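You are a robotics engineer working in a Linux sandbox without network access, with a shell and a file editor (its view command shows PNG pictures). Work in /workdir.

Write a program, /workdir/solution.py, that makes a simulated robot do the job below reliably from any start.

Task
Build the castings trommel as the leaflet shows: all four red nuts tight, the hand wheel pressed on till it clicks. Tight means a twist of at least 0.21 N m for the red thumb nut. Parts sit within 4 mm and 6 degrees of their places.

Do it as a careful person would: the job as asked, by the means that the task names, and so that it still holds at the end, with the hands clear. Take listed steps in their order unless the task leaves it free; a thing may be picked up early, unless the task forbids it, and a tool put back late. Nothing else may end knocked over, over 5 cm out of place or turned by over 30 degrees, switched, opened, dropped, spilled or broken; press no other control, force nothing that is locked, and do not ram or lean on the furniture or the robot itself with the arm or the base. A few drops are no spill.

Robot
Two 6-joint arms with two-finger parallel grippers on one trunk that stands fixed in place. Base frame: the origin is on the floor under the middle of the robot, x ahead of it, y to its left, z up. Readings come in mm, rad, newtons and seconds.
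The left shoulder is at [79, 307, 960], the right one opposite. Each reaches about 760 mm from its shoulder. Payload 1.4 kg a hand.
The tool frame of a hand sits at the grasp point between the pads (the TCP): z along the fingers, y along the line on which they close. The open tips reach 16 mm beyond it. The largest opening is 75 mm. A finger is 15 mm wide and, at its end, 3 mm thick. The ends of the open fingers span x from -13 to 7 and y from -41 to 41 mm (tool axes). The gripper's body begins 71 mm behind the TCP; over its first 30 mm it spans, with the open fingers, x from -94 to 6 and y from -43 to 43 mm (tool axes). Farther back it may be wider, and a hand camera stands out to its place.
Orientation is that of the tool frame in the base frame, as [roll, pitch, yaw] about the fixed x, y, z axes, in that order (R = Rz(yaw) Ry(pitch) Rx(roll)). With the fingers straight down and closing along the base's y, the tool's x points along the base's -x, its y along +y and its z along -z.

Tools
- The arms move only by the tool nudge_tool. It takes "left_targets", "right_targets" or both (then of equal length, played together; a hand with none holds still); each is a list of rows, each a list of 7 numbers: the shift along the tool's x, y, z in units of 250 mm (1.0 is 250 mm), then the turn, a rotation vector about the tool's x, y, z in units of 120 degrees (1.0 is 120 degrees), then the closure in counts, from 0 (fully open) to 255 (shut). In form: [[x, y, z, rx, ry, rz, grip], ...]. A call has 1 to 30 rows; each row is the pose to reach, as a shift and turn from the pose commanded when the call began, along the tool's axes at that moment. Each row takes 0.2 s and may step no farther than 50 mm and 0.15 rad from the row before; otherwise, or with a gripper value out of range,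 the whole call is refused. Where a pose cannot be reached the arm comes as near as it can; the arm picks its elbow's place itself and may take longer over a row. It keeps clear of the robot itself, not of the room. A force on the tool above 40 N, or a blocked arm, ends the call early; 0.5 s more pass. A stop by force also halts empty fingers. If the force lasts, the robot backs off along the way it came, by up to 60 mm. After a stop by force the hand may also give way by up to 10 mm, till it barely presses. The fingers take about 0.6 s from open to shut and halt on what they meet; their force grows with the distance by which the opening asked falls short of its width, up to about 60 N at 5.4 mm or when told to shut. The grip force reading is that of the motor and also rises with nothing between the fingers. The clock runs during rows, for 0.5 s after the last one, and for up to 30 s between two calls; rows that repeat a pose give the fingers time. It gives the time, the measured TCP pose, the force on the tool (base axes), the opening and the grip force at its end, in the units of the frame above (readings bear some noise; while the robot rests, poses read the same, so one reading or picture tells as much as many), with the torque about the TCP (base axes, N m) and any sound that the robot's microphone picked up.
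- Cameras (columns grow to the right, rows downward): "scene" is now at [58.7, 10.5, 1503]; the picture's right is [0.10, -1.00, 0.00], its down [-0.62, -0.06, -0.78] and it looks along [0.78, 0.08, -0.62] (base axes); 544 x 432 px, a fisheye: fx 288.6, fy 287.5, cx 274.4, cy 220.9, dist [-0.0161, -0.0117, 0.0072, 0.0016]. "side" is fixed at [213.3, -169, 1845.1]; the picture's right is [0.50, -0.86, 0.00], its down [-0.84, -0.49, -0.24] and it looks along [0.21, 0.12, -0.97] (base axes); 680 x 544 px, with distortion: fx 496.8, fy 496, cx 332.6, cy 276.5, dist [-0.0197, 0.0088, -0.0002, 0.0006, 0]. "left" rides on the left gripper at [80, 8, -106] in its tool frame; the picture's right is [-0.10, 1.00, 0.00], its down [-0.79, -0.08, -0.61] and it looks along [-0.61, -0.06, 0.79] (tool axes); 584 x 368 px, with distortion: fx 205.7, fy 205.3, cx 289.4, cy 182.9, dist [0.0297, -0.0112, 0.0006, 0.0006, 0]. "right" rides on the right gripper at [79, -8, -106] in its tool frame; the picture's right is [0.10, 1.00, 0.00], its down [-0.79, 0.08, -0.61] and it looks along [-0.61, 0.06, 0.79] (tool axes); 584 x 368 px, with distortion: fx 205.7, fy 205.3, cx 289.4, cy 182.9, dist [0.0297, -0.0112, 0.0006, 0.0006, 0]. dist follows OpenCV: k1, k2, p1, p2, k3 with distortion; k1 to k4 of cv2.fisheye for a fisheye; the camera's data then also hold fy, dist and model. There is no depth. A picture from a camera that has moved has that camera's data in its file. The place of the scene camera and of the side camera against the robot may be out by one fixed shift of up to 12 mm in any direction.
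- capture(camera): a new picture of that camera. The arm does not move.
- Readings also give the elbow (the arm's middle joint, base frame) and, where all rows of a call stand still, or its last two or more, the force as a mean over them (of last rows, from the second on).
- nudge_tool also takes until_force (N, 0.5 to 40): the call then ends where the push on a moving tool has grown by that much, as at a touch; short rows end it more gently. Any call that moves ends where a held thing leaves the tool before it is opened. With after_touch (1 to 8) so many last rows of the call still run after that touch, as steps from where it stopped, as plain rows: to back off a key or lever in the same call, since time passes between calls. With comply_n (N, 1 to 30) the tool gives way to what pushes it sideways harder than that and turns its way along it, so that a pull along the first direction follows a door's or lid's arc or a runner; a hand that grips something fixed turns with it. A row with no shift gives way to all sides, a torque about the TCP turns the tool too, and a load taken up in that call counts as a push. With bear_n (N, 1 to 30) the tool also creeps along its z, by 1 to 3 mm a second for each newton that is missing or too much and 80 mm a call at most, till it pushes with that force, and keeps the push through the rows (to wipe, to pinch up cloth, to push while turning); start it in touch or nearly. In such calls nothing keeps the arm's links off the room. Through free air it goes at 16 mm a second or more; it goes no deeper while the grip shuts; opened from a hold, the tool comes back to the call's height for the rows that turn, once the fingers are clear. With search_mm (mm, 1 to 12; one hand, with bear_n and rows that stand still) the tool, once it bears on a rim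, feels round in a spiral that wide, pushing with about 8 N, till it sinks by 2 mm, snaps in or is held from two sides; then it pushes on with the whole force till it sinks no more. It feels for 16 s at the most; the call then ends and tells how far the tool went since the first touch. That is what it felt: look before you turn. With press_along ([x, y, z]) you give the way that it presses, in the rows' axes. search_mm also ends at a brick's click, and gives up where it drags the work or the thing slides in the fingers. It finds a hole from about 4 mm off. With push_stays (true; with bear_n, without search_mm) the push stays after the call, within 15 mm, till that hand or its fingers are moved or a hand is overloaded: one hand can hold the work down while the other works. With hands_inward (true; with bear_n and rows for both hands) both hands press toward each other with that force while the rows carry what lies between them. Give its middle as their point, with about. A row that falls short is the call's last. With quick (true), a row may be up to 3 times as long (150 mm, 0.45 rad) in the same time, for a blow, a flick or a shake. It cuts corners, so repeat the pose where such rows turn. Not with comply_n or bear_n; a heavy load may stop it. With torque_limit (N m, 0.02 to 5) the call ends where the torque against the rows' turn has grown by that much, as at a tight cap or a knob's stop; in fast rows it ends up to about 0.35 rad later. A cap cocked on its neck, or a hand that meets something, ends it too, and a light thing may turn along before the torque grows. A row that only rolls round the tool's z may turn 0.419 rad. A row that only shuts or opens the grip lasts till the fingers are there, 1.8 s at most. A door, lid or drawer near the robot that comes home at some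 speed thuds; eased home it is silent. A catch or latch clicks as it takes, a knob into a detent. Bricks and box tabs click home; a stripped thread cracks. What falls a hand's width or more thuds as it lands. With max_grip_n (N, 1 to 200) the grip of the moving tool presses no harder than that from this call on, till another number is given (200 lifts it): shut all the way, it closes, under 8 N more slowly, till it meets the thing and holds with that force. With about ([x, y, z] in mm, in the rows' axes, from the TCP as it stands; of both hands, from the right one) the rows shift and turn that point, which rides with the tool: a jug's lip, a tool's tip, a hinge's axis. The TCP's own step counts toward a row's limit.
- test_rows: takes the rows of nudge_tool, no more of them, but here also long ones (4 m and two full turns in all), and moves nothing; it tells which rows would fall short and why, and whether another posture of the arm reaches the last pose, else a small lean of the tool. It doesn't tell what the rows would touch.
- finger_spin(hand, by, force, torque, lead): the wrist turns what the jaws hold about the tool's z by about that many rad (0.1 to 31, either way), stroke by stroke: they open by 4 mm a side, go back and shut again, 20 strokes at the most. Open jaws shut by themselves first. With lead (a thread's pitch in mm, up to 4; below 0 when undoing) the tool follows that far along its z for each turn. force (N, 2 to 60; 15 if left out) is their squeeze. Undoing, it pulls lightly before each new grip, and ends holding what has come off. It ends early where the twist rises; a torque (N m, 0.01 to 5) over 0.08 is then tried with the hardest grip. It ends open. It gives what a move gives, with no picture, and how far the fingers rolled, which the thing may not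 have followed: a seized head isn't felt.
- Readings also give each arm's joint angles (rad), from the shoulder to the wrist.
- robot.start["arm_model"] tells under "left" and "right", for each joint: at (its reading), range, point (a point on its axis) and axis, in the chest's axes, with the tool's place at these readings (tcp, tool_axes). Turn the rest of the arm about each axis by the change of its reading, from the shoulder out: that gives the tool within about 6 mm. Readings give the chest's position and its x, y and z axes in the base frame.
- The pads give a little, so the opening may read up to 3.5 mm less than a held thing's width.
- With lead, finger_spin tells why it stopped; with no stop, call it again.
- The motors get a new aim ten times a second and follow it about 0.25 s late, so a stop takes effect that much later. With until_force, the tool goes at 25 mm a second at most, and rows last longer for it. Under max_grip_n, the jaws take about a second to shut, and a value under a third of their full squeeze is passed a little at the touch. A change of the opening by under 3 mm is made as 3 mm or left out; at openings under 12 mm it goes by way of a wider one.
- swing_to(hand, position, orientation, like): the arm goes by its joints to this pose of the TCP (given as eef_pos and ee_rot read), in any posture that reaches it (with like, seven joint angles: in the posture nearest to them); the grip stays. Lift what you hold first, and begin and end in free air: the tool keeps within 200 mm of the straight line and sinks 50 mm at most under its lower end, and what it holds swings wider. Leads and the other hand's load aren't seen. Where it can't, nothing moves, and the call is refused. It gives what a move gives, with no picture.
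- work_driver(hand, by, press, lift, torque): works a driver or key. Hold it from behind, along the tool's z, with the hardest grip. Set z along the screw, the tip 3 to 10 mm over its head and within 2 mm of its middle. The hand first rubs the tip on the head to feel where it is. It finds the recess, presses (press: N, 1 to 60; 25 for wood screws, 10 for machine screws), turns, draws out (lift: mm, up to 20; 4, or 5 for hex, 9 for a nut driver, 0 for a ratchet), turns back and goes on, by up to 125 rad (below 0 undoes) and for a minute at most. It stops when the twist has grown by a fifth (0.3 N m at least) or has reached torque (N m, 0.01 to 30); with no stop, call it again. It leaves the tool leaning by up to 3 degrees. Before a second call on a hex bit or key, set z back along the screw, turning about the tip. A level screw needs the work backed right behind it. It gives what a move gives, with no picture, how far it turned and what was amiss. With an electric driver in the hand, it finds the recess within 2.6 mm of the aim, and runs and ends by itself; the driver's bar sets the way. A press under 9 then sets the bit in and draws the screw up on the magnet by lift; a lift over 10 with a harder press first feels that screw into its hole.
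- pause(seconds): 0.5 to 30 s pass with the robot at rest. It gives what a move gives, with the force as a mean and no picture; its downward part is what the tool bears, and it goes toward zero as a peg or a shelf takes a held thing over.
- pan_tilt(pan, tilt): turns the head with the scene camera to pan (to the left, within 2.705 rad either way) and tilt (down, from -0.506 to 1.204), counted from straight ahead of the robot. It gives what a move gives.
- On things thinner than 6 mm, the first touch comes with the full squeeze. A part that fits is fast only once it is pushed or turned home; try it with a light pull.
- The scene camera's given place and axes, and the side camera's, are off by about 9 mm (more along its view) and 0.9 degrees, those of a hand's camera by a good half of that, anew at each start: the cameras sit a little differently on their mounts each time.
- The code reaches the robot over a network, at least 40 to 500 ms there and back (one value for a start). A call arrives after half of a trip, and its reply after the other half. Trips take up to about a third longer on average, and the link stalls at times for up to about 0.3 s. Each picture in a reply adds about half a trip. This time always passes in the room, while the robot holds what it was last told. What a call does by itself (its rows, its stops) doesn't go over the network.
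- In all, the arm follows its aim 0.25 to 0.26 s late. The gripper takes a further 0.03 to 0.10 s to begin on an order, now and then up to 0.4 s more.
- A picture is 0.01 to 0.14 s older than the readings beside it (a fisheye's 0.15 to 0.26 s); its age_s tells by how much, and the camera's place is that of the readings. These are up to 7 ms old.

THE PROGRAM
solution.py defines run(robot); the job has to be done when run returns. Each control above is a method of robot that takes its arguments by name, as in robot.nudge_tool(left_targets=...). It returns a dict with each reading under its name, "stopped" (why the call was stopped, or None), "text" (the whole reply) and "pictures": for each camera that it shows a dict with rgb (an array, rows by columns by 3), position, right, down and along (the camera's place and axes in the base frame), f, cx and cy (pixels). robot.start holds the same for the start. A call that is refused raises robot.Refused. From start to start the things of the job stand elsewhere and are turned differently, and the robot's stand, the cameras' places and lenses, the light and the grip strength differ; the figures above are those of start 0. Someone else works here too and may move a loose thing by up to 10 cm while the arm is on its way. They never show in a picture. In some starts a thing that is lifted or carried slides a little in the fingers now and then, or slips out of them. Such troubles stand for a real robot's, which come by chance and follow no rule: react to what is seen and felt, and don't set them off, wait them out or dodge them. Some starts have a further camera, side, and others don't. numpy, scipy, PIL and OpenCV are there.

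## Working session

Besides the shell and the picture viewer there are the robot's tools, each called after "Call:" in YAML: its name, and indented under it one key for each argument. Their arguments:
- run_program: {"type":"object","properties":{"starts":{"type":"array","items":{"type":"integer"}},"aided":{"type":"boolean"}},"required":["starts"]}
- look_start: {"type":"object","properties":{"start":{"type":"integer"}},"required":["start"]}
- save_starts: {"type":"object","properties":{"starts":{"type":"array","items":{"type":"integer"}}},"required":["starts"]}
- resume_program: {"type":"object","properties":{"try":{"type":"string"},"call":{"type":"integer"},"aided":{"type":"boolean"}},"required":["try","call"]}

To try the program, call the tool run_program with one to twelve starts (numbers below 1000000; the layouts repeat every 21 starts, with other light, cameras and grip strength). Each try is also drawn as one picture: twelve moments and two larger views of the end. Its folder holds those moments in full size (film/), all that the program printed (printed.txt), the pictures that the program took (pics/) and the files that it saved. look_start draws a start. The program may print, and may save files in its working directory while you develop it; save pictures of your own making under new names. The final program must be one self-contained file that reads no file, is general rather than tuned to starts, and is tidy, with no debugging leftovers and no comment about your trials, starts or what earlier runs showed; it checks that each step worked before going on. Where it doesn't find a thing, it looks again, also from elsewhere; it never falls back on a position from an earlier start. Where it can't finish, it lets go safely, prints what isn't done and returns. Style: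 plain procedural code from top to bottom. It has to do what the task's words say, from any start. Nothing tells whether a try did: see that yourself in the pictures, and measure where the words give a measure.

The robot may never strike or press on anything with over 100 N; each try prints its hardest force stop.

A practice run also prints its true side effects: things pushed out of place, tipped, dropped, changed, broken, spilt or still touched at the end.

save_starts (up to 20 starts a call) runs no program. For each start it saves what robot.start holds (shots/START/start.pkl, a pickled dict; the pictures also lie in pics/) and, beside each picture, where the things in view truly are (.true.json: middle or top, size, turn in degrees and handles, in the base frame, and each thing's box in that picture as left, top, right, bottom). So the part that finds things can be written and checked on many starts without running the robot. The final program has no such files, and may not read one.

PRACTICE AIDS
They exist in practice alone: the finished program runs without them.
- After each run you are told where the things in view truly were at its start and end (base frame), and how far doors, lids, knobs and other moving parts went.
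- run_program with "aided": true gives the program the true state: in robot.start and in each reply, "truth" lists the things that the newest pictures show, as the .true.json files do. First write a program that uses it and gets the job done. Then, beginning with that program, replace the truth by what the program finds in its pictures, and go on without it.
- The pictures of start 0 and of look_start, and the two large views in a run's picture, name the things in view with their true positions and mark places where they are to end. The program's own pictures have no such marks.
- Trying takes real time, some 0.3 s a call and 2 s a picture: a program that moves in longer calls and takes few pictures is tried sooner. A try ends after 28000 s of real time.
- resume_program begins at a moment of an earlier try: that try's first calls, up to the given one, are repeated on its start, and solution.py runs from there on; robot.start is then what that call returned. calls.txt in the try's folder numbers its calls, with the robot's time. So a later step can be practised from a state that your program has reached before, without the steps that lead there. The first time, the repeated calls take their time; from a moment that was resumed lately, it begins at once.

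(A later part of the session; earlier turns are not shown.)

```bash
cd /workdir && cat src/a_geom.py src/b_parts.py src/c_see.py
```

```text
"""Builds the castings trommel in the order of its leaflet.

Every part has a small solid model.  The models are matched to the edges in the pictures, which gives the
places of the parts and the errors of the arms.  Lengths are in mm, poses are 4 x 4 matrices.
"""
import cv2
import numpy as np
from numpy.linalg import inv
from scipy.linalg import block_diag
from scipy.spatial import ConvexHull
from scipy.spatial.transform import Rotation

PI = np.pi
DEG = PI / 180
X, Y, Z = np.eye(3)


# ---------------------------------------------------------------- poses

def rotv(v):
    return cv2.Rodrigues(np.asarray(v, float).reshape(3, 1))[0]


def logr(R):
    return Rotation.from_matrix(R[:3, :3]).as_rotvec()


def pose(R=np.eye(3), p=(0, 0, 0)):
    T = np.eye(4)
    T[:3, :3], T[:3, 3] = R[:3, :3], p
    return T


def at(x=0.0, y=0.0, z=0.0):
    T = np.zeros(np.broadcast(x, y, z).shape + (4, 4)) + np.eye(4)
    T[..., 0, 3], T[..., 1, 3], T[..., 2, 3] = x, y, z
    return T


def turn(i, j, a):
    T = np.zeros(np.shape(a) + (4, 4)) + np.eye(4)
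    T[..., i, i] = T[..., j, j] = np.cos(a)
    T[..., j, i] = np.sin(a)
    T[..., i, j] = -T[..., j, i]
    return T


def rx(a):
    return turn(1, 2, a)


def ry(a):
    return turn(2, 0, a)


def rz(a):
    return turn(0, 1, a)


def apply(T, points):
    moved = np.asarray(points) @ np.swapaxes(T[..., :3, :3], -1, -2)
    return moved + (T[..., :3, 3] if np.ndim(points) == 1 else T[..., None, :3, 3])


def norm(v):
    return np.linalg.norm(v, axis=-1)


def unit(v):
    v = np.asarray(v, float)
    return v / (norm(v)[..., None] + 1e-12)


def angle(a, b):
    return np.arccos(np.clip(unit(a) @ unit(b), -1, 1))


def wrap(a, period=2 * PI):
    return (a + period / 2) % period - period / 2


def yaw_of(T):
    return np.arctan2(T[1, 0], T[0, 0])


def twist(d, centre):
    """The motion that shifts by d[:3] and turns by d[3:] about the centre."""
    R = rotv(d[3:])
    return pose(R, centre - R @ centre + d[:3])


def twist_of(M, centre):
    return np.r_[apply(M, centre) - centre, logr(M)]


def recentre(old, new):
    """The matrix that takes a small twist about one point to the same twist about another."""
    A = np.eye(6)
    A[:3, 3:] = np.cross(np.eye(3), np.asarray(old) - new)
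    return A


def between(A, B, s):
    return twist(s * twist_of(B @ inv(A), A[:3, 3]), A[:3, 3]) @ A


def spread(*sigmas):
    """A covariance from three lengths and three angles in degrees."""
    return np.diag((np.array(sigmas, float) * [1, 1, 1, DEG, DEG, DEG]) ** 2)


def turned(C, T):
    A = np.kron(np.eye(2), T[:3, :3])
    return A @ C @ A.T


# ---------------------------------------------------------------- solids

def loft(low, high):
    """The convex solid between two polygons: its face planes and its edges with their two face normals."""
    low, high = np.array(low, float), np.array(high, float)
    middle = (low.mean(0) + high.mean(0)) / 2
    low2, high2 = np.roll(low, -1, 0), np.roll(high, -1, 0)
    normals = unit(np.r_[np.cross(high2 - low, high - low2), [np.cross(low, low2).sum(0), np.cross(high, high2).sum(0)]])
    anchors = np.r_[low, [low[0], high[0]]]
    normals *= np.sign(((anchors - middle) * normals).sum(1))[:, None]
    sides = normals[:-2]
    edges = np.r_[np.stack([low, low2, sides, 0 * sides + normals[-2]], 1),
                  np.stack([high, high2, sides, 0 * sides + normals[-1]], 1),
                  np.stack([low, high, sides, np.roll(sides, 1, 0)], 1)]
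    return np.c_[normals, (normals * anchors).sum(1)], edges


def prism(outline, z0, z1, T=np.eye(4), top=None):
    top = outline if top is None else top
    return loft(apply(T, [(x, y, z0) for x, y in outline]), apply(T, [(x, y, z1) for x, y in top]))


def box(x0, x1, y0, y1, z0, z1, T=np.eye(4)):
    return prism([(x0, y0), (x1, y0), (x1, y1), (x0, y1)], z0, z1, T)


def circle(r, n):
    return [(r * np.cos(a), r * np.sin(a)) for a in np.arange(n) * 2 * PI / n]


def rod(r, z0, z1, T=np.eye(4)):
    return prism(circle(r, 16 if r < 7 else 28 if r < 35 else 64), z0, z1, T)


def inside(shape, points):
    within = np.maximum.reduceat(points @ shape['planes'][:, :3].T - shape['planes'][:, 3], shape['first'], 1) < 0
    return (within[:, 0::2] & ~within[:, 1::2]).any(1)


def make_shape(pieces, step=2.5):
    """A shape from pieces (paint, solid) or (paint, solid, hollow), with points along its edges."""
    nothing = (np.array([[0, 0, 1, -1e4], [0, 0, -1, -1e4]]), np.zeros((0, 4, 3)))
    solids = [s for piece in pieces for s in (piece[1], piece[2] if len(piece) > 2 else nothing)]
    shape = dict(planes=np.concatenate([s[0] for s in solids]), paint=np.array([PAINTS[p[0]] for p in pieces]),
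                 first=np.cumsum([0] + [len(s[0]) for s in solids[:-1]]))
    edges = np.concatenate([s[1] for s in solids])
    sharp = (edges[:, 2] * edges[:, 3]).sum(1) < 0.68
    keep = sharp | np.concatenate([np.full(len(s[1]), k % 2 == 0) for k, s in enumerate(solids)])
    edges, sharp = edges[keep], sharp[keep]
    counts = np.ceil(norm(edges[:, 1] - edges[:, 0]) / step - 0.03).astype(int).clip(1)
    index = np.repeat(np.arange(len(edges)), counts)
    share = np.concatenate([(np.arange(n) + 0.5) / n for n in counts])[:, None]
    a, b, n1, n2 = edges[index].transpose(1, 0, 2)
    points, along = a + share * (b - a), unit(b - a)
    filled = sum(inside(shape, points + 0.4 * (np.cos(t) * n1 + np.sin(t) * np.cross(along, n1))).astype(int)
                 for t in (np.arange(12) + 0.5) * PI / 6)
    real = np.where(sharp[index], filled % 6 != 0, filled <= 6)
    shape.update(points=points[real], along=along[real], n1=n1[real], n2=n2[real], sharp=sharp[index][real])
    shape['corners'] = edges[ConvexHull(edges[:, 0]).vertices, 0]
    shape['centre'], shape['half'] = (points.min(0) + points.max(0)) / 2, np.ptp(points, axis=0) / 2
    shape['walls'] = np.concatenate([np.r_[solid[:, 3], hollow[:, 3] + 100 * ((rims[:, 0] @ hollow[:, :3].T).max(0) < hollow[:, 3])]
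                                     for (solid, rims), (hollow, _) in zip(solids[0::2], solids[1::2])])
    shape['radius'] = norm(points - shape['centre']).max() + step
    return shape


def cast(things, origin, rays):
    """For each ray the distance to the first thing that it meets, that thing's number and its paint."""
    depth, owner, paint = np.full(len(rays), 1e5), np.full(len(rays), -1), np.zeros((len(rays), 3))
    for k, thing in enumerate(things):
        shape, T = thing['shape'], thing['T']
        to = apply(T, shape['centre']) - origin
        near = np.flatnonzero(to @ to - np.maximum(rays @ to, 0) ** 2 < shape['radius'] ** 2)
        if not len(near):
            continue
        normals = shape['planes'][:, :3]
        slope = (rays[near] @ T[:3, :3] @ normals.T + 1e-12).astype(np.float32)
        t = (shape['planes'][:, 3] - normals @ apply(inv(T), origin)).astype(np.float32) / slope
        enter = np.maximum.reduceat(np.where(slope < 0, t, -1e6), shape['first'], 1)
        leave = np.minimum.reduceat(np.where(slope > 0, t, 1e6), shape['first'], 1)
        hit = enter[:, 0::2]
        hit = np.where((enter[:, 1::2] < hit + 0.01) & (hit < leave[:, 1::2]), leave[:, 1::2] + 0.01, hit)
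        hit = np.where((hit < leave[:, 0::2]) & (hit > 0), hit, 1e6)
        first = hit.min(1) < depth[near]
        near = near[first]
        depth[near], owner[near], paint[near] = hit.min(1)[first], k, shape['paint'][hit.argmin(1)[first]]
    return depth, owner, paint



# ---------------------------------------------------------------- the parts

PAINTS = dict(grey=(-0.1, 0.01, 0), steel=(-0.3, -0.05, 0.05), white=(0.1, 0.02, 0.02), black=(-1.3, 0.05, 0.02),
              wood=(0.07, 0.14, 0.22), beech=(-0.14, 0.29, 0.4), yellow=(-0.25, 0.18, 0.85), orange=(-0.25, 0.52, 0.47),
              brass=(-0.3, 0.25, 0.6), red=(-0.35, 0.65, 0.14), green=(-0.55, -0.32, 0.15), blue=(-0.5, -0.43, -0.46))
TABLE, BOARD = 740.0, 9.0
STUDS, RODS, SOCKET = [(-85, 0), (85, 0)], [(-45, 76.2), (45, 76.2)], (-128.8, 0)
CRADLES = [(x, y) for x in (114, 52) for y in (12.4, 78.4)]
POST_PEGS = [(-119, -1.5), (-69, -1.5)]
PEGS = [(x, y, 3.2, 21) for x in (-119, -59) for y in (-73, -138)] + [(x, y, 3.4, 34) for x, y in POST_PEGS] + [(31, 42, 5, 19)]


def rounded(a, b, r):
    return [(sx * (a - r + r * np.cos(t)), sy * (b - r + r * np.sin(t)))
            for sx, sy in ((1, 1), (-1, 1), (-1, -1), (1, -1)) for t in (np.arange(4) * PI / 6)[::sx * sy]]


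def lobed(r, n):
    return [(r * np.cos(a + b), r * np.sin(a + b)) for a in (np.arange(n) + 0.5) * 2 * PI / n for b in (-0.75 / n, 0.75 / n)]


def forks(paint, T, z0, floor, top):
    """The two slotted cheeks that bear a roller."""
    pieces = []
    for x0, x1 in ((10.6, 15), (-15, -10.6)):
        pieces.append((paint, box(x0, x1, -11, 11, z0, floor, T)))
        pieces += [(paint, prism([(4 * s, floor), (11 * s, floor), (11 * s, top), (6.5 * s, top), (4 * s, top - 4)], x0, x1,
                                 T @ rz(PI / 2) @ rx(PI / 2))) for s in (1, -1)]
    return pieces


def socket(paint, T):
    return paint, box(-14.5, 14.5, -14.5, 14.5, -0.2, 24.1, T), box(-10.1, 10.1, -10.1, 10.1, -0.2, 24.15, T)


def bed_pieces():
    pieces = [('green', box(-152, 152, -91.7, 91.7, 3.6, 13.8)), socket('green', at(*SOCKET, 14))]
    pieces += [('black', box(-1, 1, -1, 1, 0, 3.6, at(x, y))) for x in (130, -130) for y in (70, -70)]
    pieces += [('green', box(x - 1.2, x + 1.2, -59.6, 59.6, 13.8, 19)) for x in (-102.4, -67.8, 0, 67.8, 102.4, 150)]
    pieces += [('green', box(x0, x1, y - 1.2, y + 1.2, 13.8, 19)) for y in (58.4, -58.4) for x0, x1 in ((-66.6, 66.6), (103.6, 148.8))]
    return pieces + [('steel', rod(3.3, 13.8, 42.4, at(*p))) for p in STUDS] + [('steel', rod(3.8, 13.8, 140, at(*p))) for p in RODS]


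def pan_pieces(paint, half):
    return [(paint, prism(rounded(half, 55, 5), 0, 32), prism(rounded(half - 1.8, 53.2, 3.2), 2, 32.05))]


def drum_pieces():
    return ([('blue', rod(56, z, z + 10), rod(43, z - 0.05, z + 10.05)) for z in (0, 85, 170)]
            + [('blue', rod(12, 170, 192)), ('steel', rod(6, 192, 204)), ('grey', rod(46, 10, 170), rod(45, 9.95, 170.05))])


def hopper_pieces():
    side = rx(PI / 2)
    return [('grey', prism([(-13, 0), (5, 0), (5, 77), (-13, 81.6)], -9, 9, side)),
            ('grey', prism([(-30, 86), (30, 70.5), (30, 94), (8, 130), (-30, 130)], -28, 28, side),
             prism([(-28.2, 87.3), (30.05, 72.3), (30.05, 94.02), (8.03, 130.05), (-28.2, 130.05)], -26.2, 26.2, side))]


def finger_pieces(side, sections):
    cuts = [[(x0, side * y0, z), (x1, side * y0, z), (x1, side * y1, z), (x0, side * y1, z)] for z, x0, x1, y0, y1 in sections]
    return [('black', loft(a, b)) for a, b in zip(cuts, cuts[1:])]


SHAPES = dict(
    table=make_shape([('grey', box(0, 3000, -1500, 1500, -0.5, 0))], 8),
    leaflet=make_shape([('white', box(0, 1, -210, 210, 0, 303, ry(23 * DEG)))], 8),
    left_board=make_shape([('wood', box(-142, 142, -170, 170, 0, BOARD)), socket('wood', at(-61.5, -79, 5))]
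                          + [piece for p in CRADLES for piece in forks('wood', at(*p), BOARD, 26, 36)], 4),
    right_board=make_shape([('wood', box(-142, 142, -170, 170, 0, BOARD))]
                           + [('wood', rod(r, BOARD, top, at(x, y))) for x, y, r, top in PEGS], 4),
    bed=make_shape(bed_pieces(), 3),
    stand=make_shape([('grey', box(-15, 15, -58, 58, 0, 12), rod(5.2, -0.05, 12.05))]
                     + forks('grey', at(0, 42), 12, 41.4, 53) + forks('grey', at(0, -42), 12, 41.4, 53), 2),
    roller=make_shape([('yellow', rod(14.9, -7.5, 7.5)), ('yellow', rod(18, 7.5, 9)), ('yellow', rod(18, -9, -7.5)),
                       ('steel', rod(3.3, -16, 16))], 2),
    nut=make_shape([('brass', rod(9, 0, 6.2)), ('red', prism(lobed(15, 6), 6.2, 14.6)),
                    ('red', prism(lobed(15, 6), 14.6, 16, top=lobed(13.8, 6)), rod(4.3, 14, 16.05))], 2),
    post=make_shape([('white', rod(9, 0, 94), rod(4.45, -0.05, 94.05))]),
    black_pan=make_shape(pan_pieces('black', 30)),
    orange_pan=make_shape(pan_pieces('orange', 30)),
    white_pan=make_shape(pan_pieces('white', 20.5)),
    brush=make_shape([piece for s in (1, -1) for piece in (
        ('beech', box(0, 78 * s, -2, 20, 0, 16), rod(5.2, -0.05, 16.05, at(45 * s, 9))),
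        ('black', box(10.6 * s, 74 * s, -19.3, -2, 0.3, 11.3)))]),
    drum=make_shape(drum_pieces(), 4),
    hopper=make_shape(hopper_pieces()),
    wheel=make_shape([('black', rod(12, 0, 14.4)), ('black', rod(27.2, 14.4, 23.2)),
                      ('black', prism(circle(27.2, 28), 23.2, 25.2, top=circle(25.4, 28)))]))

FINGER = [(13.7, -4.5, 7.4, -0.6, 2.3), (-10.4, -26, 7.9, 0.1, 6), (-22.9, -35.3, 8.1, 0.6, 10.2), (-35.4, -46.1, 8.3, 1.1, 15.6)]
FINGERS = [make_shape(finger_pieces(side, FINGER), 1.5) for side in (1, -1)]
FINGER_ROOTS = [make_shape(finger_pieces(side, [(-33, -48, 9, 0, 16), (-56, -80, 9, 0, 29)]), 500) for side in (1, -1)]
PALM = make_shape([('black', box(-94, 8, -66, 66, -101, -55))], 500)

ON_SIDE = [rx(PI / 2), rx(-PI / 2), ry(PI / 2), ry(-PI / 2)]
OTHER_RESTS = dict(stand=[ry(PI / 2), rx(PI)], roller=[rx(PI / 2), rx(25 * DEG)], nut=[rx(PI), rx(PI / 2), rx(50 * DEG)],
                   post=[rx(PI / 2)], brush=[rx(PI), rx(-PI / 2)], drum=[rx(PI / 2)], wheel=[rx(PI), rx(43 * DEG)],
                   hopper=[rx(76 * DEG), rx(-76 * DEG), ry(70 * DEG), ry(-79 * DEG), rx(PI)] + ON_SIDE,
                   black_pan=[ry(PI / 2), rx(PI)], orange_pan=[ry(PI / 2), rx(PI)], white_pan=[ry(PI / 2), rx(PI)])
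PERIODS = dict(stand=PI, roller=PI, nut=PI / 3, black_pan=PI, orange_pan=PI, white_pan=PI)

# ---------------------------------------------------------------- matching models to a picture

def make_view(picture, name):
    rgb = picture['rgb'].astype(np.float32)
    U, _, Vt = np.linalg.svd(np.array([picture['right'], picture['down'], picture['along']]).T)
    given = pose(U @ Vt, picture['position'])
    return dict(name=name, rgb=cv2.GaussianBlur(rgb, (0, 0), 0.55), given=given, T=given, slopes={},
                focal=np.array([picture['f'], picture.get('fy', picture['f'])]), middle=np.array([picture['cx'], picture['cy']]),
                dist=np.array(picture.get('dist', np.zeros(5)), float), fisheye=picture.get('model') == 'fisheye')


def pixels(view, points):
    q, k = (np.asarray(points) - view['T'][:3, 3]) @ view['T'][:3, :3], view['dist']
    if view['fisheye']:
        r = norm(q[..., :2]) + 1e-9
        t = np.arctan2(r, q[..., 2])
        xy = q[..., :2] * (t * (1 + t ** 2 * (k[0] + t ** 2 * (k[1] + t ** 2 * (k[2] + t ** 2 * k[3])))) / r)[..., None]
    else:
        a, b = np.moveaxis(q[..., :2] / np.maximum(q[..., 2:], 0.1), -1, 0)
        r2 = np.minimum(a * a + b * b, 3.5)
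        s = 1 + r2 * (k[0] + r2 * (k[1] + r2 * k[4])) + np.clip(2 * k[2] * b + 2 * k[3] * a, -0.1, 0.1)
        xy = np.stack([a * s + k[3] * r2, b * s + k[2] * r2], -1)
    return xy * view['focal'] + view['middle']


def in_picture(view, uv, border=4):
    return ((uv > border) & (uv < np.array(view['rgb'].shape[1::-1]) - 1 - border)).all(-1)


def sample(image, uv):
    uv = uv.astype(np.float32)
    return cv2.remap(image, uv[..., 0], uv[..., 1], cv2.INTER_LINEAR, borderMode=cv2.BORDER_REPLICATE)


def tones(rgb):
    """Log brightness, log red over green and log green over blue: a colour cast only shifts these."""
    return np.log(rgb + 10) @ np.array([[1 / 3, 1, 0], [1 / 3, -1, 1], [1 / 3, 0, -1]], np.float32)


def outline(view, thing, scene, most=400):
    """The thing's edge points that show in the view, their normals there and the step in colour due at each."""
    shape, T, eye = thing['shape'], thing['T'], view['T'][:3, 3]
    to_eye = apply(inv(T), eye) - shape['points']
    front1, front2 = (to_eye * shape['n1']).sum(1) > 0, (to_eye * shape['n2']).sum(1) > 0
    index = np.flatnonzero(shape['sharp'] | (front1 != front2))
    index = index[in_picture(view, pixels(view, apply(T, shape['points'][index])))]
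    index = np.sort(np.random.default_rng(0).permutation(index)[:2 * most])
    points, along = apply(T, shape['points'][index]), shape['along'][index] @ T[:3, :3].T
    distance, rays = norm(points - eye), unit(points - eye)
    across = np.cross(rays, along)
    length = norm(across)
    shown = (cast(scene, eye, rays)[0] > distance - 0.8) & (length > 0.2)
    index, points, along, distance, rays, across = (a[shown] for a in (index, points, along, distance, rays, unit(across)))
    uv = pixels(view, points)
    tangent = pixels(view, points + 0.1 * along) - uv
    normal = unit(tangent)[:, ::-1] * [1, -1]
    normal *= np.sign((normal * (pixels(view, points + 0.1 * across) - uv)).sum(1))[:, None]
    side = 1.3 * across / view['focal'][0]
    _, owner, paint = cast(scene, eye, np.r_[rays + side, rays - side])
    step = paint[:len(uv)] - paint[len(uv):]
    step[:, 0] = np.sign(step[:, 0]) * np.clip(np.abs(step[:, 0]) - 0.55, 0, 0.6) * (norm(step[:, 1:]) < 0.6)
    step[norm(step) < 0.17] = 0
    masked = np.array([bool(t.get('mask')) and t is not thing for t in scene] + [False])[owner].reshape(2, -1).any(0)
    if thing.get('rim'):
        masked |= ~step.any(1) | (shape['points'][index, 2] < thing['rim'])
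    weight = np.clip(10 * norm(tangent), 0.1, 1) * np.where(step.any(1), 1, 0.6)
    found = dict(index=index, points=points, uv=uv, normal=normal, step=step, weight=weight)
    return {key: value[~masked] for key, value in found.items()}


def edge_worth(seen, step):
    """From 0 to 1, how well a step in tones that is seen matches the step that is due."""
    size = np.sqrt(seen[..., 0] ** 2 + 1.5 * (seen[..., 1] ** 2 + seen[..., 2] ** 2))
    due = (step * step).sum(-1)
    match = np.clip(2.2 * (seen * step).sum(-1) / (due + 1e-6), 0, 1)
    return size ** 2 / (size ** 2 + 0.07 ** 2) * np.where(due > 0, 0.15 + 0.85 * match, 0.8)


def shifts(view, points, centre):
    """How each point moves in the picture with a small twist of its thing."""
    slope = np.stack([pixels(view, points + 0.05 * e) - pixels(view, points - 0.05 * e) for e in np.eye(3)], -1) * 10
    return np.concatenate([slope, np.cross((points - centre)[:, None], slope)], -1)


def coarse_worth(view, uv, normal, step, blur):
    if blur not in view['slopes']:
        image = cv2.GaussianBlur(tones(view['rgb']), (0, 0), blur)
        view['slopes'][blur] = [cv2.Sobel(image, -1, a, 1 - a) * (blur + 0.5) / 4 for a in (1, 0)]
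    du, dv = (sample(image, uv) for image in view['slopes'][blur])
    normal = normal.astype(np.float32)
    return edge_worth(du * normal[..., :1] + dv * normal[..., 1:], 1.4 * step.astype(np.float32))


def guesses(view, edge, centre, C, count):
    """Likely twists within the covariance C, by trying many and narrowing in on the best few."""
    rng = np.random.default_rng(0)
    some = rng.choice(len(edge['uv']), min(len(edge['uv']), 160), replace=False, p=edge['weight'] / edge['weight'].sum())
    points, normal, step = edge['points'][some], edge['normal'][some], edge['step'][some]
    J, root = shifts(view, points, centre), np.linalg.cholesky(C + 1e-12 * np.eye(6))
    moves = J.reshape(-1, 6) @ root / np.sqrt(len(some))
    gain, axes = np.linalg.eigh(moves.T @ moves)
    reach = np.sqrt(gain.sum())
    if reach < 2.0:
        return [np.zeros(6)]
    tries = rng.normal(size=(int(np.clip(120 * reach, 300, 2000)), 6)) * 1.2
    for blur in (4.0, 2.5, 1.5, 1.0)[0 if reach > 14 else 1 if reach > 6 else 2:]:
        d = tries @ root.T
        moved = (points - centre) @ Rotation.from_rotvec(d[:, 3:]).as_matrix().transpose(0, 2, 1) + (centre + d[:, :3])[:, None]
        score = coarse_worth(view, pixels(view, moved), normal, step, blur).mean(1) - 0.003 * (tries ** 2).sum(1)
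        best = []
        for _ in range(count + 3):
            best.append(tries[score.argmax()])
            score[((tries - best[-1]) @ axes) ** 2 @ gain < (1.5 * blur) ** 2] -= 1
        around = rng.normal(size=(70, 1, 6)) / np.sqrt(2 + gain / (0.5 * blur) ** 2) @ axes.T
        tries = np.r_[best, (around + best).reshape(-1, 6)]
    return list(np.array(best[:count]) @ root.T)


def edge_offsets(view, edge, reach):
    """Along each normal: the places of the picture's edges, and their worth."""
    s = np.arange(-reach - 1, reach + 1.1, 0.5)
    line = edge['uv'][:, None] + s[:, None] * edge['normal'][:, None]
    beside = edge['normal'][:, None, ::-1] * [1, -1]
    rgb = sum(sample(view['rgb'], line + k * beside) for k in (-1, 0, 1)) / 3
    tone, plain = tones(rgb), (rgb / 16) ** 1.6
    worth = edge_worth(tone[:, 6:] - tone[:, :-6], edge['step'][:, None])
    size = norm(plain[:, 3:-1] - plain[:, 1:-3])
    before, here, after = size[:, :-2], size[:, 1:-1], size[:, 2:]
    peak = (here >= before) & (here > after)
    return s[3:-3] + np.clip(0.25 * (after - before) / (2 * here - before - after + 1e-6), -0.3, 0.3), worth * peak


def settle(view, group, scene, centre, C, d, most):
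    """Moves the group from the twist d onto the nearest edges."""
    prior = np.linalg.inv(C + 1e-12 * np.eye(6))
    rest = [t for t in scene if not any(t is g for g in group)]
    for widths in ((2.2, 1.7, 1.3, 1.0), (1.1, 0.8, 0.6, 0.6, 0.6)):
        M = twist(d, centre)
        moved = [dict(t, T=M @ t['T']) for t in group]
        edge = joined([outline(view, t, rest + moved, most) for t in moved])
        if len(edge['uv']) < 8:
            return dict(d=d, centre=centre, info=np.zeros((6, 6)), pull=np.zeros(6), score=0.0, count=0.0, edge=None)
        J = (shifts(view, edge['points'], centre + d[:3]) * edge['normal'][..., None]).sum(1)
        places, worth = edge_offsets(view, edge, 3 * widths[0] // 1 + 1)
        d0 = d
        for width in widths:
            miss = places - (J @ (d - d0))[:, None]
            w = worth * np.exp(-0.5 * (miss / width) ** 2)
            total = w.sum(1)
            miss = (w * miss).sum(1) / (total + 1e-9)
            weight = edge['weight'] * total / (total + 0.25) * np.minimum(1, 120 / edge['weight'].sum()) / max(width, 0.8) ** 2
            info = J.T @ (J * weight[:, None])
            pull = J.T @ (weight * miss) + info @ d
            d = np.linalg.solve(info + prior, pull)
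    edge.update(miss=miss, fit=w.max(1), used=weight, J=J)
    return dict(d=d, centre=centre, info=info, pull=pull, edge=edge, count=edge['weight'].sum(),
                score=edge['fit'] @ edge['weight'] / (edge['weight'].sum() + 3))


def joined(edges):
    return dict({key: np.concatenate([e[key] for e in edges]) for key in edges[0]},
                member=np.concatenate([np.full(len(e['uv']), k) for k, e in enumerate(edges)]))


def match(view, group, scene, centre, C, count=3, most=400):
    """The twist about the centre, within the covariance C, that lays a rigid group of things best on the picture."""
    edge = joined([outline(view, t, scene, most) for t in group])
    starts = guesses(view, edge, centre, C, count) if len(edge['uv']) >= 8 else [np.zeros(6)]
    fits = [settle(view, group, scene, centre, C, d, most) for d in starts]
    return max(fits, key=lambda f: f['score'] - 0.002 * f['d'] @ np.linalg.solve(C + 1e-12 * np.eye(6), f['d']))
```

```bash
cd /workdir && cat src/d_arm.py src/e_know.py src/f_find.py
```

```text
# ---------------------------------------------------------------- the arms' kinematics

LOWEST = np.array([-2.58, -1.536, 0.035, -1.536, -1.536, -2.059])
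HIGHEST = np.array([2.58, 2.059, 3.054, 1.536, 1.536, 2.059])
UPPER_ARM, FOREARM, ELBOW_BEND, WRIST = 264.0, np.hypot(60, 245), np.arctan2(60, 245), 74.0
TCP = np.array([44.1, 0, 166.3])


def links(hand, q):
    """The frames of the six joints and of the tool, as the robot reckons them."""
    q = np.moveaxis(np.asarray(q, float), -1, 0)
    frames = [at(*hand['shoulder']) @ rz(q[0])]
    for step in (at(20) @ ry(q[1]), at(z=UPPER_ARM) @ ry(q[2]), at(-60, 0, 245) @ ry(q[3]), at(z=WRIST) @ rx(q[4]), rz(q[5]),
                 at(*TCP)):
        frames.append(frames[-1] @ step)
    return frames


def plain_pose(hand, q):
    return links(hand, q)[-1]


def plain_joints(hand, T):
    """The joint angles for a tool pose. Beyond the arm's reach the elbow's angle comes out below its range."""
    x, y, z = np.moveaxis(apply(T, -TCP) - hand['shoulder'], -1, 0)
    swing = np.arctan2(y, x)
    M = rz(-swing) @ T
    pitch = (np.arctan2(M[..., 0, 2], M[..., 2, 2]) + 1) % (2 * PI) - 1
    out, up = np.hypot(x, y) - 20 - WRIST * np.sin(pitch), z - WRIST * np.cos(pitch)
    c = (out ** 2 + up ** 2 - UPPER_ARM ** 2 - FOREARM ** 2) / (2 * UPPER_ARM * FOREARM)
    bend = np.arccos(np.clip(c, -1, 1))
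    lean = np.arctan2(out, up) - np.arctan2(FOREARM * np.sin(bend), UPPER_ARM + FOREARM * np.cos(bend))
    elbow = np.where(c > 1, 1 - c, bend + ELBOW_BEND)
    return np.stack([swing, lean, elbow, pitch - lean - elbow, -np.arcsin(np.clip(M[..., 1, 2], -1, 1)),
                     np.arctan2(M[..., 1, 0], M[..., 1, 1])], -1)


def jacobian(hand, q):
    frames = links(hand, q)
    axes = np.array([T[:3, k] for T, k in zip(frames, (2, 1, 1, 1, 0, 2))])
    return np.c_[np.cross(axes, frames[-1][:3, 3] - [T[:3, 3] for T in frames[:6]]), axes].T


# ---------------------------------------------------------------- what is known: one Kalman filter over arms, cameras and things

WORLD = dict(P=np.zeros((0, 0)), blocks=[], things=[], hands=[], views=[])
SLACK = spread(0.7, 0.7, 0.7, 0.2, 0.2, 0.2)
ARM_ERRORS = block_diag(spread(8, 8, 6, 0.7, 0.7, 0.7), np.diag((np.array([0.6, 0.6, 0.6, 2.5, 1.8, 1.8, 0.3, 0.3, 0.7, 0.6]) * DEG) ** 2),
                        spread(1, 1, 1, 0.2, 0.2, 0.2), SLACK)
LANDMARKS = ('bed', 'left_board', 'right_board')


def enrol(block, C):
    block['slot'] = len(WORLD['P']) + np.arange(len(C))
    WORLD['P'] = block_diag(WORLD['P'], C)
    WORLD['blocks'].append(block)
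    return block


def things_of(*kinds):
    return [thing for kind in kinds for thing in WORLD['things'] if thing['kind'] == kind]


def the(kind):
    return things_of(kind)[0]


def centre_of(thing):
    return apply(thing['T'], thing['shape']['centre'])


def joint_errors(q):
    """How the joints' true angles differ from their readings: six offsets, and four sags under the arm's weight."""
    _, lean, elbow, bend, tip, _ = np.moveaxis(q, -1, 0)
    hand, forearm = np.sin(lean + elbow + bend) * np.cos(tip), np.sin(lean + elbow - ELBOW_BEND)
    M = np.zeros(np.shape(q) + (10,)) + np.eye(6, 10)
    M[..., 1, 6], M[..., 2, 7] = 0.85 * np.sin(lean) + 0.5 * forearm + 0.2 * hand, forearm + 0.4 * hand
    M[..., 3, 8], M[..., 4, 9] = hand, np.cos(lean + elbow + bend) * np.sin(tip)
    return M


def frame_errors(hand):
    e = hand['errors']
    return twist(e[:6], hand['shoulder']), twist(e[16:22] + e[22:], np.zeros(3))


def true_pose(hand, q):
    base, tool = frame_errors(hand)
    return base @ plain_pose(hand, q + joint_errors(q) @ hand['errors'][6:16]) @ tool


def joints_for(hand, T):
    """The joint readings at which the tool truly has this pose."""
    base, tool = frame_errors(hand)
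    q = plain_joints(hand, inv(base) @ T @ inv(tool))
    return q - joint_errors(q - hand['errors'][6:12]) @ hand['errors'][6:16]


def refresh():
    for block in WORLD['blocks']:
        if 'errors' in block:
            block['T'] = true_pose(block, block['q'])
            block['parts'] = [dict(shape=shape, T=block['T'] @ at(0, side * block['width'] / 2), hand=block, mask=True, rim=-33)
                              for side, shape in zip((1, -1, 1, -1, 0), FINGERS + FINGER_ROOTS + [PALM])]
        else:
            block['T'] = block['hand']['T'] @ block['local'] if block['hand'] else block['local']


def sway(block, centre):
    """How a block's pose, as a twist about the centre, depends on all the errors."""
    H, p, axes = np.zeros((6, len(WORLD['P']))), block['T'][:3, 3], np.kron(np.eye(2), block['T'][:3, :3])
    if 'errors' in block:
        joints = jacobian(block, block['q']) @ joint_errors(block['q'])
        H[:, block['slot']] = recentre(p, centre) @ np.c_[recentre(block['shoulder'], p), joints, axes, axes]
        return H
    if 'slot' in block:
        H[:, block['slot']] = recentre(centre_of(block), centre) @ axes
    return H + sway(block['hand'], centre) if block['hand'] else H


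def doubt(thing, other):
    H = sway(thing, centre_of(thing)) - sway(other, centre_of(thing))
    return H @ WORLD['P'] @ H.T


def learn(H, info, pull, floor=np.zeros((6, 6))):
    """Takes in a measure of H times the errors, given as its information matrix and that times the measure."""
    PH = WORLD['P'] @ H.T
    gain = PH @ inv(np.eye(len(H)) + info @ (H @ PH + floor))
    P = WORLD['P'] - gain @ info @ PH.T
    WORLD['P'] = (P + P.T) / 2
    for block in WORLD['blocks']:
        change = gain[block['slot']] @ pull
        if 'errors' in block:
            block['errors'] = block['errors'] + change
        else:
            block['local'] = block['local'] @ twist(change, block['shape']['centre'])
    refresh()


def restate(block, H, C):
    """From now on the block's errors are H times the errors so far, and more of covariance C."""
    P, slot = WORLD['P'], block['slot']
    rows = H @ P
    P[slot], P[:, slot] = rows, rows.T
    P[np.ix_(slot, slot)] = rows @ H.T + C


def suppose(thing, T, C, beside, hand=None):
    """Takes the thing to be at T, within C (in the base's axes) of its place beside another block, and held by this hand."""
    centre = apply(T, thing['shape']['centre'])
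    H, back = sway(beside, centre) - (sway(hand, centre) if hand else 0), np.kron(np.eye(2), T[:3, :3].T)
    restate(thing, back @ H, back @ C @ back.T)
    thing.update(T=T, local=inv(hand['T']) @ T if hand else T, hand=hand, found=True)


def note_readings(reply):
    for hand in WORLD['hands']:
        name, s = hand['name'], -hand['side']
        j = reply[name + '_joint angles']
        q = np.array([s * j[0], j[1], j[3], j[4], s * (j[5] - PI / 2), s * j[6]])
        read, T = pose(Rotation.from_euler('xyz', reply[name + '_ee_rot']).as_matrix(), reply[name + '_eef_pos']), plain_pose(hand, q)
        J = jacobian(hand, q)
        q = q + J.T @ np.linalg.solve(J @ J.T + np.diag([400, 400, 400, 1.5, 1.5, 1.5]) ** 2, twist_of(read @ inv(T), T[:3, 3]))
        kept = np.r_[np.ones(22), np.full(6, np.exp(-0.02 - norm(q - hand['q']) / 0.7))]
        H = np.zeros((28, len(WORLD['P'])))
        H[:, hand['slot']] = np.diag(kept)
        restate(hand, H, ARM_ERRORS * (1 - kept ** 2))
        hand.update(q=q, errors=hand['errors'] * kept, width=reply[name + '_width'], torque=np.array(reply[name + '_ft_torque']))
    refresh()


def add_camera(name, local, C, hand=None):
    return enrol(dict(name=name, local=local, T=local, hand=hand, shape=dict(centre=np.zeros(3))), C)


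def add_hands(start):
    for name, side, mount in (('left', 1, (-0.4966, -0.5472, 1.601)), ('right', -1, (-0.534, -0.484, 1.4153))):
        hand = enrol(dict(name=name, side=side, shoulder=np.array([60, 300 * side, 960.0]), q=np.zeros(6), errors=np.zeros(28),
                          opening=75.0, holds=None), ARM_ERRORS)
        hand['camera'] = add_camera(name, pose(rotv(mount), (79.5, 7.8 * side, -106.4)), spread(4, 4, 4.5, 0.35, 0.35, 0.35), hand)
        WORLD['hands'].append(hand)
    note_readings(start)


def add_thing(kind):
    thing = enrol(dict(kind=kind, shape=SHAPES[kind], local=np.eye(4), T=np.eye(4), hand=None, found=False, place=None), np.eye(6))
    WORLD['things'].append(thing)
    return thing


def known():
    return [thing for thing in WORLD['things'] if thing['found']]


def scene_of(camera):
    return known() + (camera['hand']['parts'] if camera['hand'] else [])


def measure(view, group, least=0.4, loose=np.zeros((6, 6)), rough=1.0):
    """Matches a rigid group of things to the view and, if they fit well enough, learns from it. Returns the fit."""
    camera, centre = view['camera'], centre_of(group[0])
    view['T'] = camera['T']
    H = sway(group[0], centre) - sway(camera, centre)
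    sight, size = centre - camera['T'][:3, 3], group[0]['shape']['radius']
    blur = rough * (0.15 + 0.2 * norm(sight) / view['focal'][0])
    floor = block_diag(np.eye(3) + np.outer(sight, sight) * (0.6 / size) ** 2, np.eye(3) / size ** 2) * blur ** 2
    fit = match(view, group, scene_of(camera), centre, 1.5 * H @ WORLD['P'] @ H.T + floor + loose, most=max(400 // len(group), 120))
    fit['good'] = fit['score'] > least
    if fit['good']:
        if loose.any():
            suppose(group[0], group[0]['T'], loose, group[0], group[0]['hand'])
        learn(H, fit['info'], fit['pull'], floor)
        view['T'] = camera['T']
    return fit


# ---------------------------------------------------------------- finding a thing anywhere on the table

HUES = ('grey', 'wood', 'beech', 'yellow', 'orange', 'red', 'green', 'blue')
RANDOM = np.random.default_rng(0)
GROUND = dict(T=np.eye(4), hand=None)


def ground_under(points):
    height = np.full(np.shape(points)[:-1], TABLE)
    for thing in things_of(*LANDMARKS):
        if thing['found']:
            half, top = ((152, 92), 14) if thing['kind'] == 'bed' else ((142, 170), BOARD)
            height[(np.abs(apply(inv(thing['T']), points)[..., :2]) < half).all(-1)] = TABLE + top
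    return height


def hue_of(chroma):
    misses = []
    for name in HUES:
        c = np.float32(PAINTS[name][1:])
        share = np.clip(chroma @ c / (c @ c), *((0.8, 1.3) if name in ('wood', 'beech') else (0.6, 2)))
        misses.append(norm(chroma - share[..., None] * c))
    return np.argmin(misses, 0).astype(np.uint8)


def blot(view, mask, things):
    for thing in things:
        points = apply(thing['T'], thing['shape']['corners'])
        if apply(inv(view['T']), points)[:, 2].min() > 5:
            cv2.fillConvexPoly(mask, cv2.convexHull(pixels(view, points).clip(-3000, 3000).astype(np.int32)), 0)
    return mask


def keep_view(view):
    """Keeps the view for later searches, with the hue of each pixel and the pixels that the hand leaves free."""
    camera, tone = view['camera'], tones(view['rgb'])
    view.update(T=camera['T'], slopes={}, from_bed=inv(the('bed')['T']) @ camera['T'])
    view['free'] = blot(view, np.ones(tone.shape[:2], np.uint8), [t for t in scene_of(camera) if t.get('mask')])
    view['free'][230:] *= not camera['hand']
    spots = np.mgrid[250:600:8, -450:600:8, TABLE + 5:TABLE + 6].reshape(3, -1).T
    uv = pixels(view, spots)
    u, v = uv[in_picture(view, uv)].astype(int).T
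    chroma = tone[v, u, 1:][view['free'][v, u] > 0]
    chroma, white = np.r_[chroma, chroma - PAINTS['wood'][1:]], np.array([0.08, 0.13])
    for width in (0.06, 0.04, 0.02):
        weight = np.exp(-0.5 * (norm(chroma - white) / width) ** 2)
        white = (weight @ chroma + white) / (weight.sum() + 1)
    view['hue'] = hue_of(tone[..., 1:] - np.float32(white))
    WORLD['views'] = WORLD['views'][-8:] + [view]


def clues(view):
    """Maps of where the view is unexplained, dark or rich in edges, and of the edges' directions at three blurs."""
    tone = cv2.GaussianBlur(tones(view['rgb']), (0, 0), 0.7)
    du, dv = cv2.Sobel(tone, -1, 1, 0), cv2.Sobel(tone, -1, 0, 1)
    grain = np.stack([(du * du - dv * dv).sum(-1), 2 * (du * dv).sum(-1)], -1) / ((du * du + dv * dv).sum(-1)[..., None] + 0.55 ** 2)
    lines = np.zeros_like(grain)
    for thing in things_of('table', *LANDMARKS):
        if thing['found']:
            edge = outline(view, thing, [thing], 3000)
            for uv, (a, b) in zip(edge['uv'], edge['normal']):
                ends = np.rint([uv + (4 * b, -4 * a), uv - (4 * b, -4 * a)]).astype(int).tolist()
                cv2.line(lines, *ends, (a * a - b * b, 2 * a * b), 6)
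    grain *= 1 - 0.95 * np.clip((unit(grain) * lines).sum(-1, keepdims=True), 0, 1) ** 2
    free = cv2.erode(blot(view, view['free'].copy(), [t for t in known() if t['kind'] == 'leaflet']), np.ones((9, 9), np.uint8))
    free = blot(view, free, [t for t in known() if t['kind'] not in LANDMARKS + ('table',)])
    free = cv2.erode(free, np.ones((3, 3), np.uint8), borderValue=0).astype(np.float32)
    around = cv2.GaussianBlur(tone[..., 0] * free, (0, 0), 25) / (cv2.GaussianBlur(free, (0, 0), 25) + 1e-6)
    grains = [cv2.GaussianBlur(grain * free[..., None], (0, 0), blur) for blur in (1.8, 1.2, 0.6)]
    return dict(view=view, free=free, dark=np.clip((around - tone[..., 0]) * 2, 0, 1),
                grains=[1.3 * g / (norm(g)[..., None] + 0.6) for g in grains],
                busy=np.clip(7 * cv2.GaussianBlur(norm(grain) ** 2 * free, (0, 0), 2.5 if view['fisheye'] else 4), 0, 1))


def likeness(clue, paint):
    hue, hues = hue_of(np.float32(paint[1:])), clue['view']['hue']
    like = (hues == hue).astype(np.float32)
    if paint[0] < -1:
        like = np.maximum(0.4 * like * clue['busy'], clue['dark'] * (hues <= 1))
    elif hue == 0:
        like = like * np.sqrt(clue['busy']) * (1 - clue['dark']) if paint[0] > 0 else (like + np.float32(0.8) * (hues == 1)) * clue['busy']
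    return cv2.GaussianBlur(like, (0, 0), 1.2)


def pattern(shape, rest):
    """The thing as it rests on the ground about its middle, with edge and face points that mostly show from above."""
    rng = np.random.default_rng(0)
    T = at(*-apply(rest, shape['centre'])[:2], -apply(rest, shape['points'])[:, 2].min()) @ rest
    thing, shown, spots = dict(shape=shape, T=T), np.zeros(len(shape['points'])), []
    points = apply(T, shape['points'])
    for eye in apply(rz(np.arange(6) * PI / 3 + 0.3), (500, 0, 800)):
        to_eye = apply(inv(T), eye) - shape['points']
        on = np.flatnonzero(shape['sharp'] | ((to_eye * shape['n1']).sum(1) * (to_eye * shape['n2']).sum(1) < 0))
        shown[on] += cast([thing], eye, unit(points[on] - eye))[0] > norm(points[on] - eye) - 0.8
        rays = unit(centre_of(thing) + rng.uniform(-1, 1, (300, 3)) * shape['radius'] - eye)
        depth, owner, paint = cast([thing], eye, rays)
        spots.append(np.c_[eye + depth[:, None] * rays, paint][owner == 0])
    some, spots = rng.choice(len(points), 90, replace=False, p=shown ** 2 / (shown ** 2).sum()), rng.permutation(np.concatenate(spots))[:45]
    paints, which = np.unique(spots[:, 3:], axis=0, return_inverse=True)
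    return dict(T=T, foot=rng.permutation(points[points[:, 2] < 1.5])[:30], points=points[some], ahead=apply(T, shape['points'] + shape['along'])[some], spots=spots[:, :3], paints=paints,
                which=which.ravel())


def rested(tries, foot):
    """The poses of a thing with this foot at each x, y and yaw: level, or leaning on the edge of a board."""
    T = at(*tries[:, :2].T, TABLE) @ rz(tries[:, 2])
    T[:, 2, 3] = ground_under(T[:, :3, 3])
    for board in things_of('left_board', 'right_board'):
        if board['found'] and norm(foot).max() < 140:
            middle, points = apply(inv(board['T']), T[:, :3, 3]), apply(inv(board['T']) @ T, foot)
            axis = (np.abs(middle[:, :2]) - (142, 170)).argmax(1)
            out = np.eye(3)[axis] * np.sign(middle)
            far = (points * out[:, None]).sum(-1).max(1)
            leans = (T[:, 2, 3] == TABLE) & (np.abs(points[..., :2]) < (141, 169)).all(-1).any(1)
            slope = leans * BOARD / np.maximum(far - np.where(axis, 170, 142), 20)
            T[:, :3, :3] = Rotation.from_rotvec(np.cross(Z, out @ board['T'][:3, :3].T) * slope[:, None]).as_matrix() @ T[:, :3, :3]
            T[:, 2, 3] += slope * (far - (middle * out).sum(1))
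    return T


def rate(poses, form, maps, level, edges, spots):
    """How well the colours and edges in all the views bear out each pose."""
    sums = np.zeros((4, len(poses)))
    for clue, likes in maps:
        view = clue['view']
        size = view['focal'][0] / norm(poses[:, :3, 3] - view['T'][:3, 3])
        seen = np.flatnonzero(in_picture(view, pixels(view, poses[:, :3, 3]), -10) & (view['fisheye'] | (size > 0.33)))
        for k in np.array_split(seen, len(seen) // 1000 + 1)[:len(seen)]:
            uv, weight = pixels(view, apply(poses[k], form['spots'][:spots])), np.minimum(size[k], 1)
            free = sample(clue['free'], uv)
            like = sum(sample(image, uv) * (form['which'][:spots] == n) for n, image in enumerate(likes))
            sums[:2, k] += weight * [(like * free).mean(1), free.mean(1)]
            if edges:
                uv = pixels(view, apply(poses[k], form['points'][:edges]))
                a, b = np.moveaxis(pixels(view, apply(poses[k], form['ahead'][:edges])) - uv, -1, 0)
                grain, free = sample(clue['grains'][level], uv), sample(clue['free'], uv)
                agree = (grain[..., 0] * (b * b - a * a) - grain[..., 1] * 2 * a * b) / (a * a + b * b + 1e-3)
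                sums[2:, k] += weight * [(agree * free).mean(1), free.mean(1)]
    return sums[0] / (sums[1] + 0.1) * (sums[2] / (sums[3] + 0.1) + 0.1)


def candidates(kind, rest, all_clues, near, within, count=4):
    """The likeliest poses of such a thing, within some x, y and yaw of a place, with their rates."""
    form = pattern(SHAPES[kind], rest)
    maps, size = [(clue, [likeness(clue, paint) for paint in form['paints']]) for clue in all_clues], SHAPES[kind]['radius']
    tries = near + RANDOM.uniform(-1, 1, (int(within[0] * within[1] / 12) + 300, 3)) * within
    many = min(5000 if kind in ('stand', 'hopper', 'white_pan') else 2000, 3 * len(tries))
    for number, spots, jitter in ((3 * many, 12, 1.5), (many, 24, 4 / size)):
        colour = rate(rested(tries, form['foot'][:1]), form, maps, 0, 0, spots) ** 4 + 1e-12
        tries = tries[RANDOM.choice(len(tries), number, p=colour / colour.sum())]
        tries += RANDOM.normal(size=(number, 3)) * [4, 4, jitter * within[2] / PI]
    for level, keep, width in ((0, many // 100 + 10, 1), (0, 16, 0.6), (1, 9, 0.4), (2, 6, 0.2), (2, count, 0)):
        poses = rested(tries, form['foot'])
        score, best = rate(poses, form, maps, level, *((45, 20) if width == 1 else (90, 45))), []
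        for _ in range(keep):
            best.append((score.max(), score.argmax()))
            apart = wrap(tries - tries[score.argmax()], np.array([1e5, 1e5, PERIODS.get(kind, 2 * PI)]))
            score[norm(apart * [1, 1, 0.6 * size]) < 8 + size / 8] -= 1
        tries = tries[[k for _, k in best]]
        tries = np.r_[tries, (tries + RANDOM.normal(size=(35, keep, 3)) * [4, 4, 7 / size] * (1 + size / 150) * width).reshape(-1, 3)]
    return [(score, poses[k] @ form['T']) for score, k in best]


def examine(shape, T, C, views):
    """Refines a pose in the three views that show it best. Returns the pose, its covariance and how well it fits."""
    def worth(view):
        uv = pixels(view, apply(T, shape['points'][::7]))
        return (sample(view['free'], uv[None])[0] * in_picture(view, uv)).mean() * view['focal'][0] / norm(view['T'][:3, 3] - T[:3, 3])
    scores = []
    for view in sorted(views, key=worth)[:-4:-1]:
        thing = dict(shape=shape, T=T)
        fit = match(view, [thing], known() + [thing], centre_of(thing), C + spread(1, 1, 1, 0.5, 0.5, 0.5), count=2, most=200)
        gain = C @ inv(np.eye(6) + fit['info'] @ (C + spread(1, 1, 1, 1, 1, 1)))
        T, C = twist(gain @ fit['pull'], fit['centre']) @ T, C - gain @ fit['info'] @ C
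        scores.append((fit['score'], worth(view) + 1e-6))
    return T, (C + C.T) / 2, np.average([s for s, _ in scores], weights=[w for _, w in scores])


def level_out(thing):
    """A thing that stands about upright on one level stands exactly so."""
    T, points = thing['T'], thing['shape']['points']
    foot = apply(T, points[points[:, 2] < 0.1])
    heights = ground_under(np.concatenate([foot + 4 * way for way in (X, -X, Y, -Y)]))
    if np.ptp(heights) == 0 and T[2, 2] > np.cos(6 * DEG + 2 / thing['shape']['radius']) and abs(T[2, 3] - heights[0]) < 4:
        info = np.diag([0.3, 0.3 * DEG, 0.3 * DEG] ** np.full(3, -2.0))
        learn(sway(thing, T[:3, 3])[2:5], info, info @ np.r_[heights[0] - T[2, 3], np.cross(T[:3, 2], Z)[:2]], np.zeros((3, 3)))


def overlaps(thing, T):
    others = [other for other in obstacles(thing)[:-1] if other['shape']['radius'] < 150]
    return thing['shape']['radius'] < 150 and (gaps(apply(T, skin_of(thing)), 0.0, others) < -0.5).mean() > 0.08


def find(thing, all_clues, near, within, least=0.16):
    """Searches the views for the thing, upright first and then lying. Tells whether it was found."""
    kind, shape, views = thing['kind'], thing['shape'], [clue['view'] for clue in all_clues]
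    thing['found'], best = False, (least, None, None)
    thing['results'] = []
    C = spread(2.5, 2.5, 2, 4, 4, 4) if shape['radius'] < 150 else spread(4, 4, 0.1, 0.05, 0.05, 2)
    for rest in [np.eye(4)] + OTHER_RESTS.get(kind, []) + [np.eye(4)]:
        found = candidates(kind, rest, all_clues, near, within)
        for score, T in found:
            if score > 0.65 * found[0][0] and score > 2.5 * best[0] ** 2 and best[0] < 0.3 and not overlaps(thing, T):
                T, left, fit = examine(shape, T, C, views)
                best = max(best, (np.sqrt(score) * fit, T, left), key=lambda r: r[0])
                thing['results'].append((np.sqrt(score) * fit, score, fit))
        if best[0] > 0.21:
            break
    for view in views:
        view['slopes'] = {}
    if best[1] is not None:
        suppose(thing, best[1], best[2] + C / 4, GROUND)
        if kind not in LANDMARKS + ('leaflet', 'roller'):
            level_out(thing)
        for clue in all_clues:
            blot(clue['view'], clue['free'], [thing] * (kind not in LANDMARKS))
    return thing['found']


def find_table(view):
    """The table's front edge is the strongest step from dark to bright along the rows ahead of the robot."""
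    spots = np.mgrid[140:400:2, -400:500:20, TABLE:TABLE + 1][..., 0].transpose(1, 2, 0)
    rows = tones(sample(view['rgb'], pixels(view, spots)))[..., 0]
    suppose(the('table'), at(spots[2 + np.median(rows[4:] - rows[:-4], 1).argmax(), 0, 0], 0, TABLE), spread(25, 0.1, 0.1, 0.01, 0.01, 3), GROUND)


def find_landmarks(view):
    """Finds the table, the bed, the two boards and the leaflet in the head's view."""
    keep_view(view)
    find_table(view)
    measure(view, things_of('table'), 0.05, rough=8)
    front = the('table')['T'][0, 3]
    seen = [clues(view)]
    if not find(the('bed'), seen, (front + 250, 50, 0), (200, 400, PI), 0.1):
        return False
    y = the('bed')['T'][1, 3]
    find(the('left_board'), seen, (front + 200, y + 350, -PI / 2), (100, 200, 0.2), 0.07)
    find(the('right_board'), seen, (front + 200, y - 350, -PI / 2), (100, 200, 0.2), 0.07)
    find(the('leaflet'), seen, (front + 420, y, 0), (120, 300, 0.3), 0.07)
    return all(thing['found'] for thing in things_of(*LANDMARKS))
```

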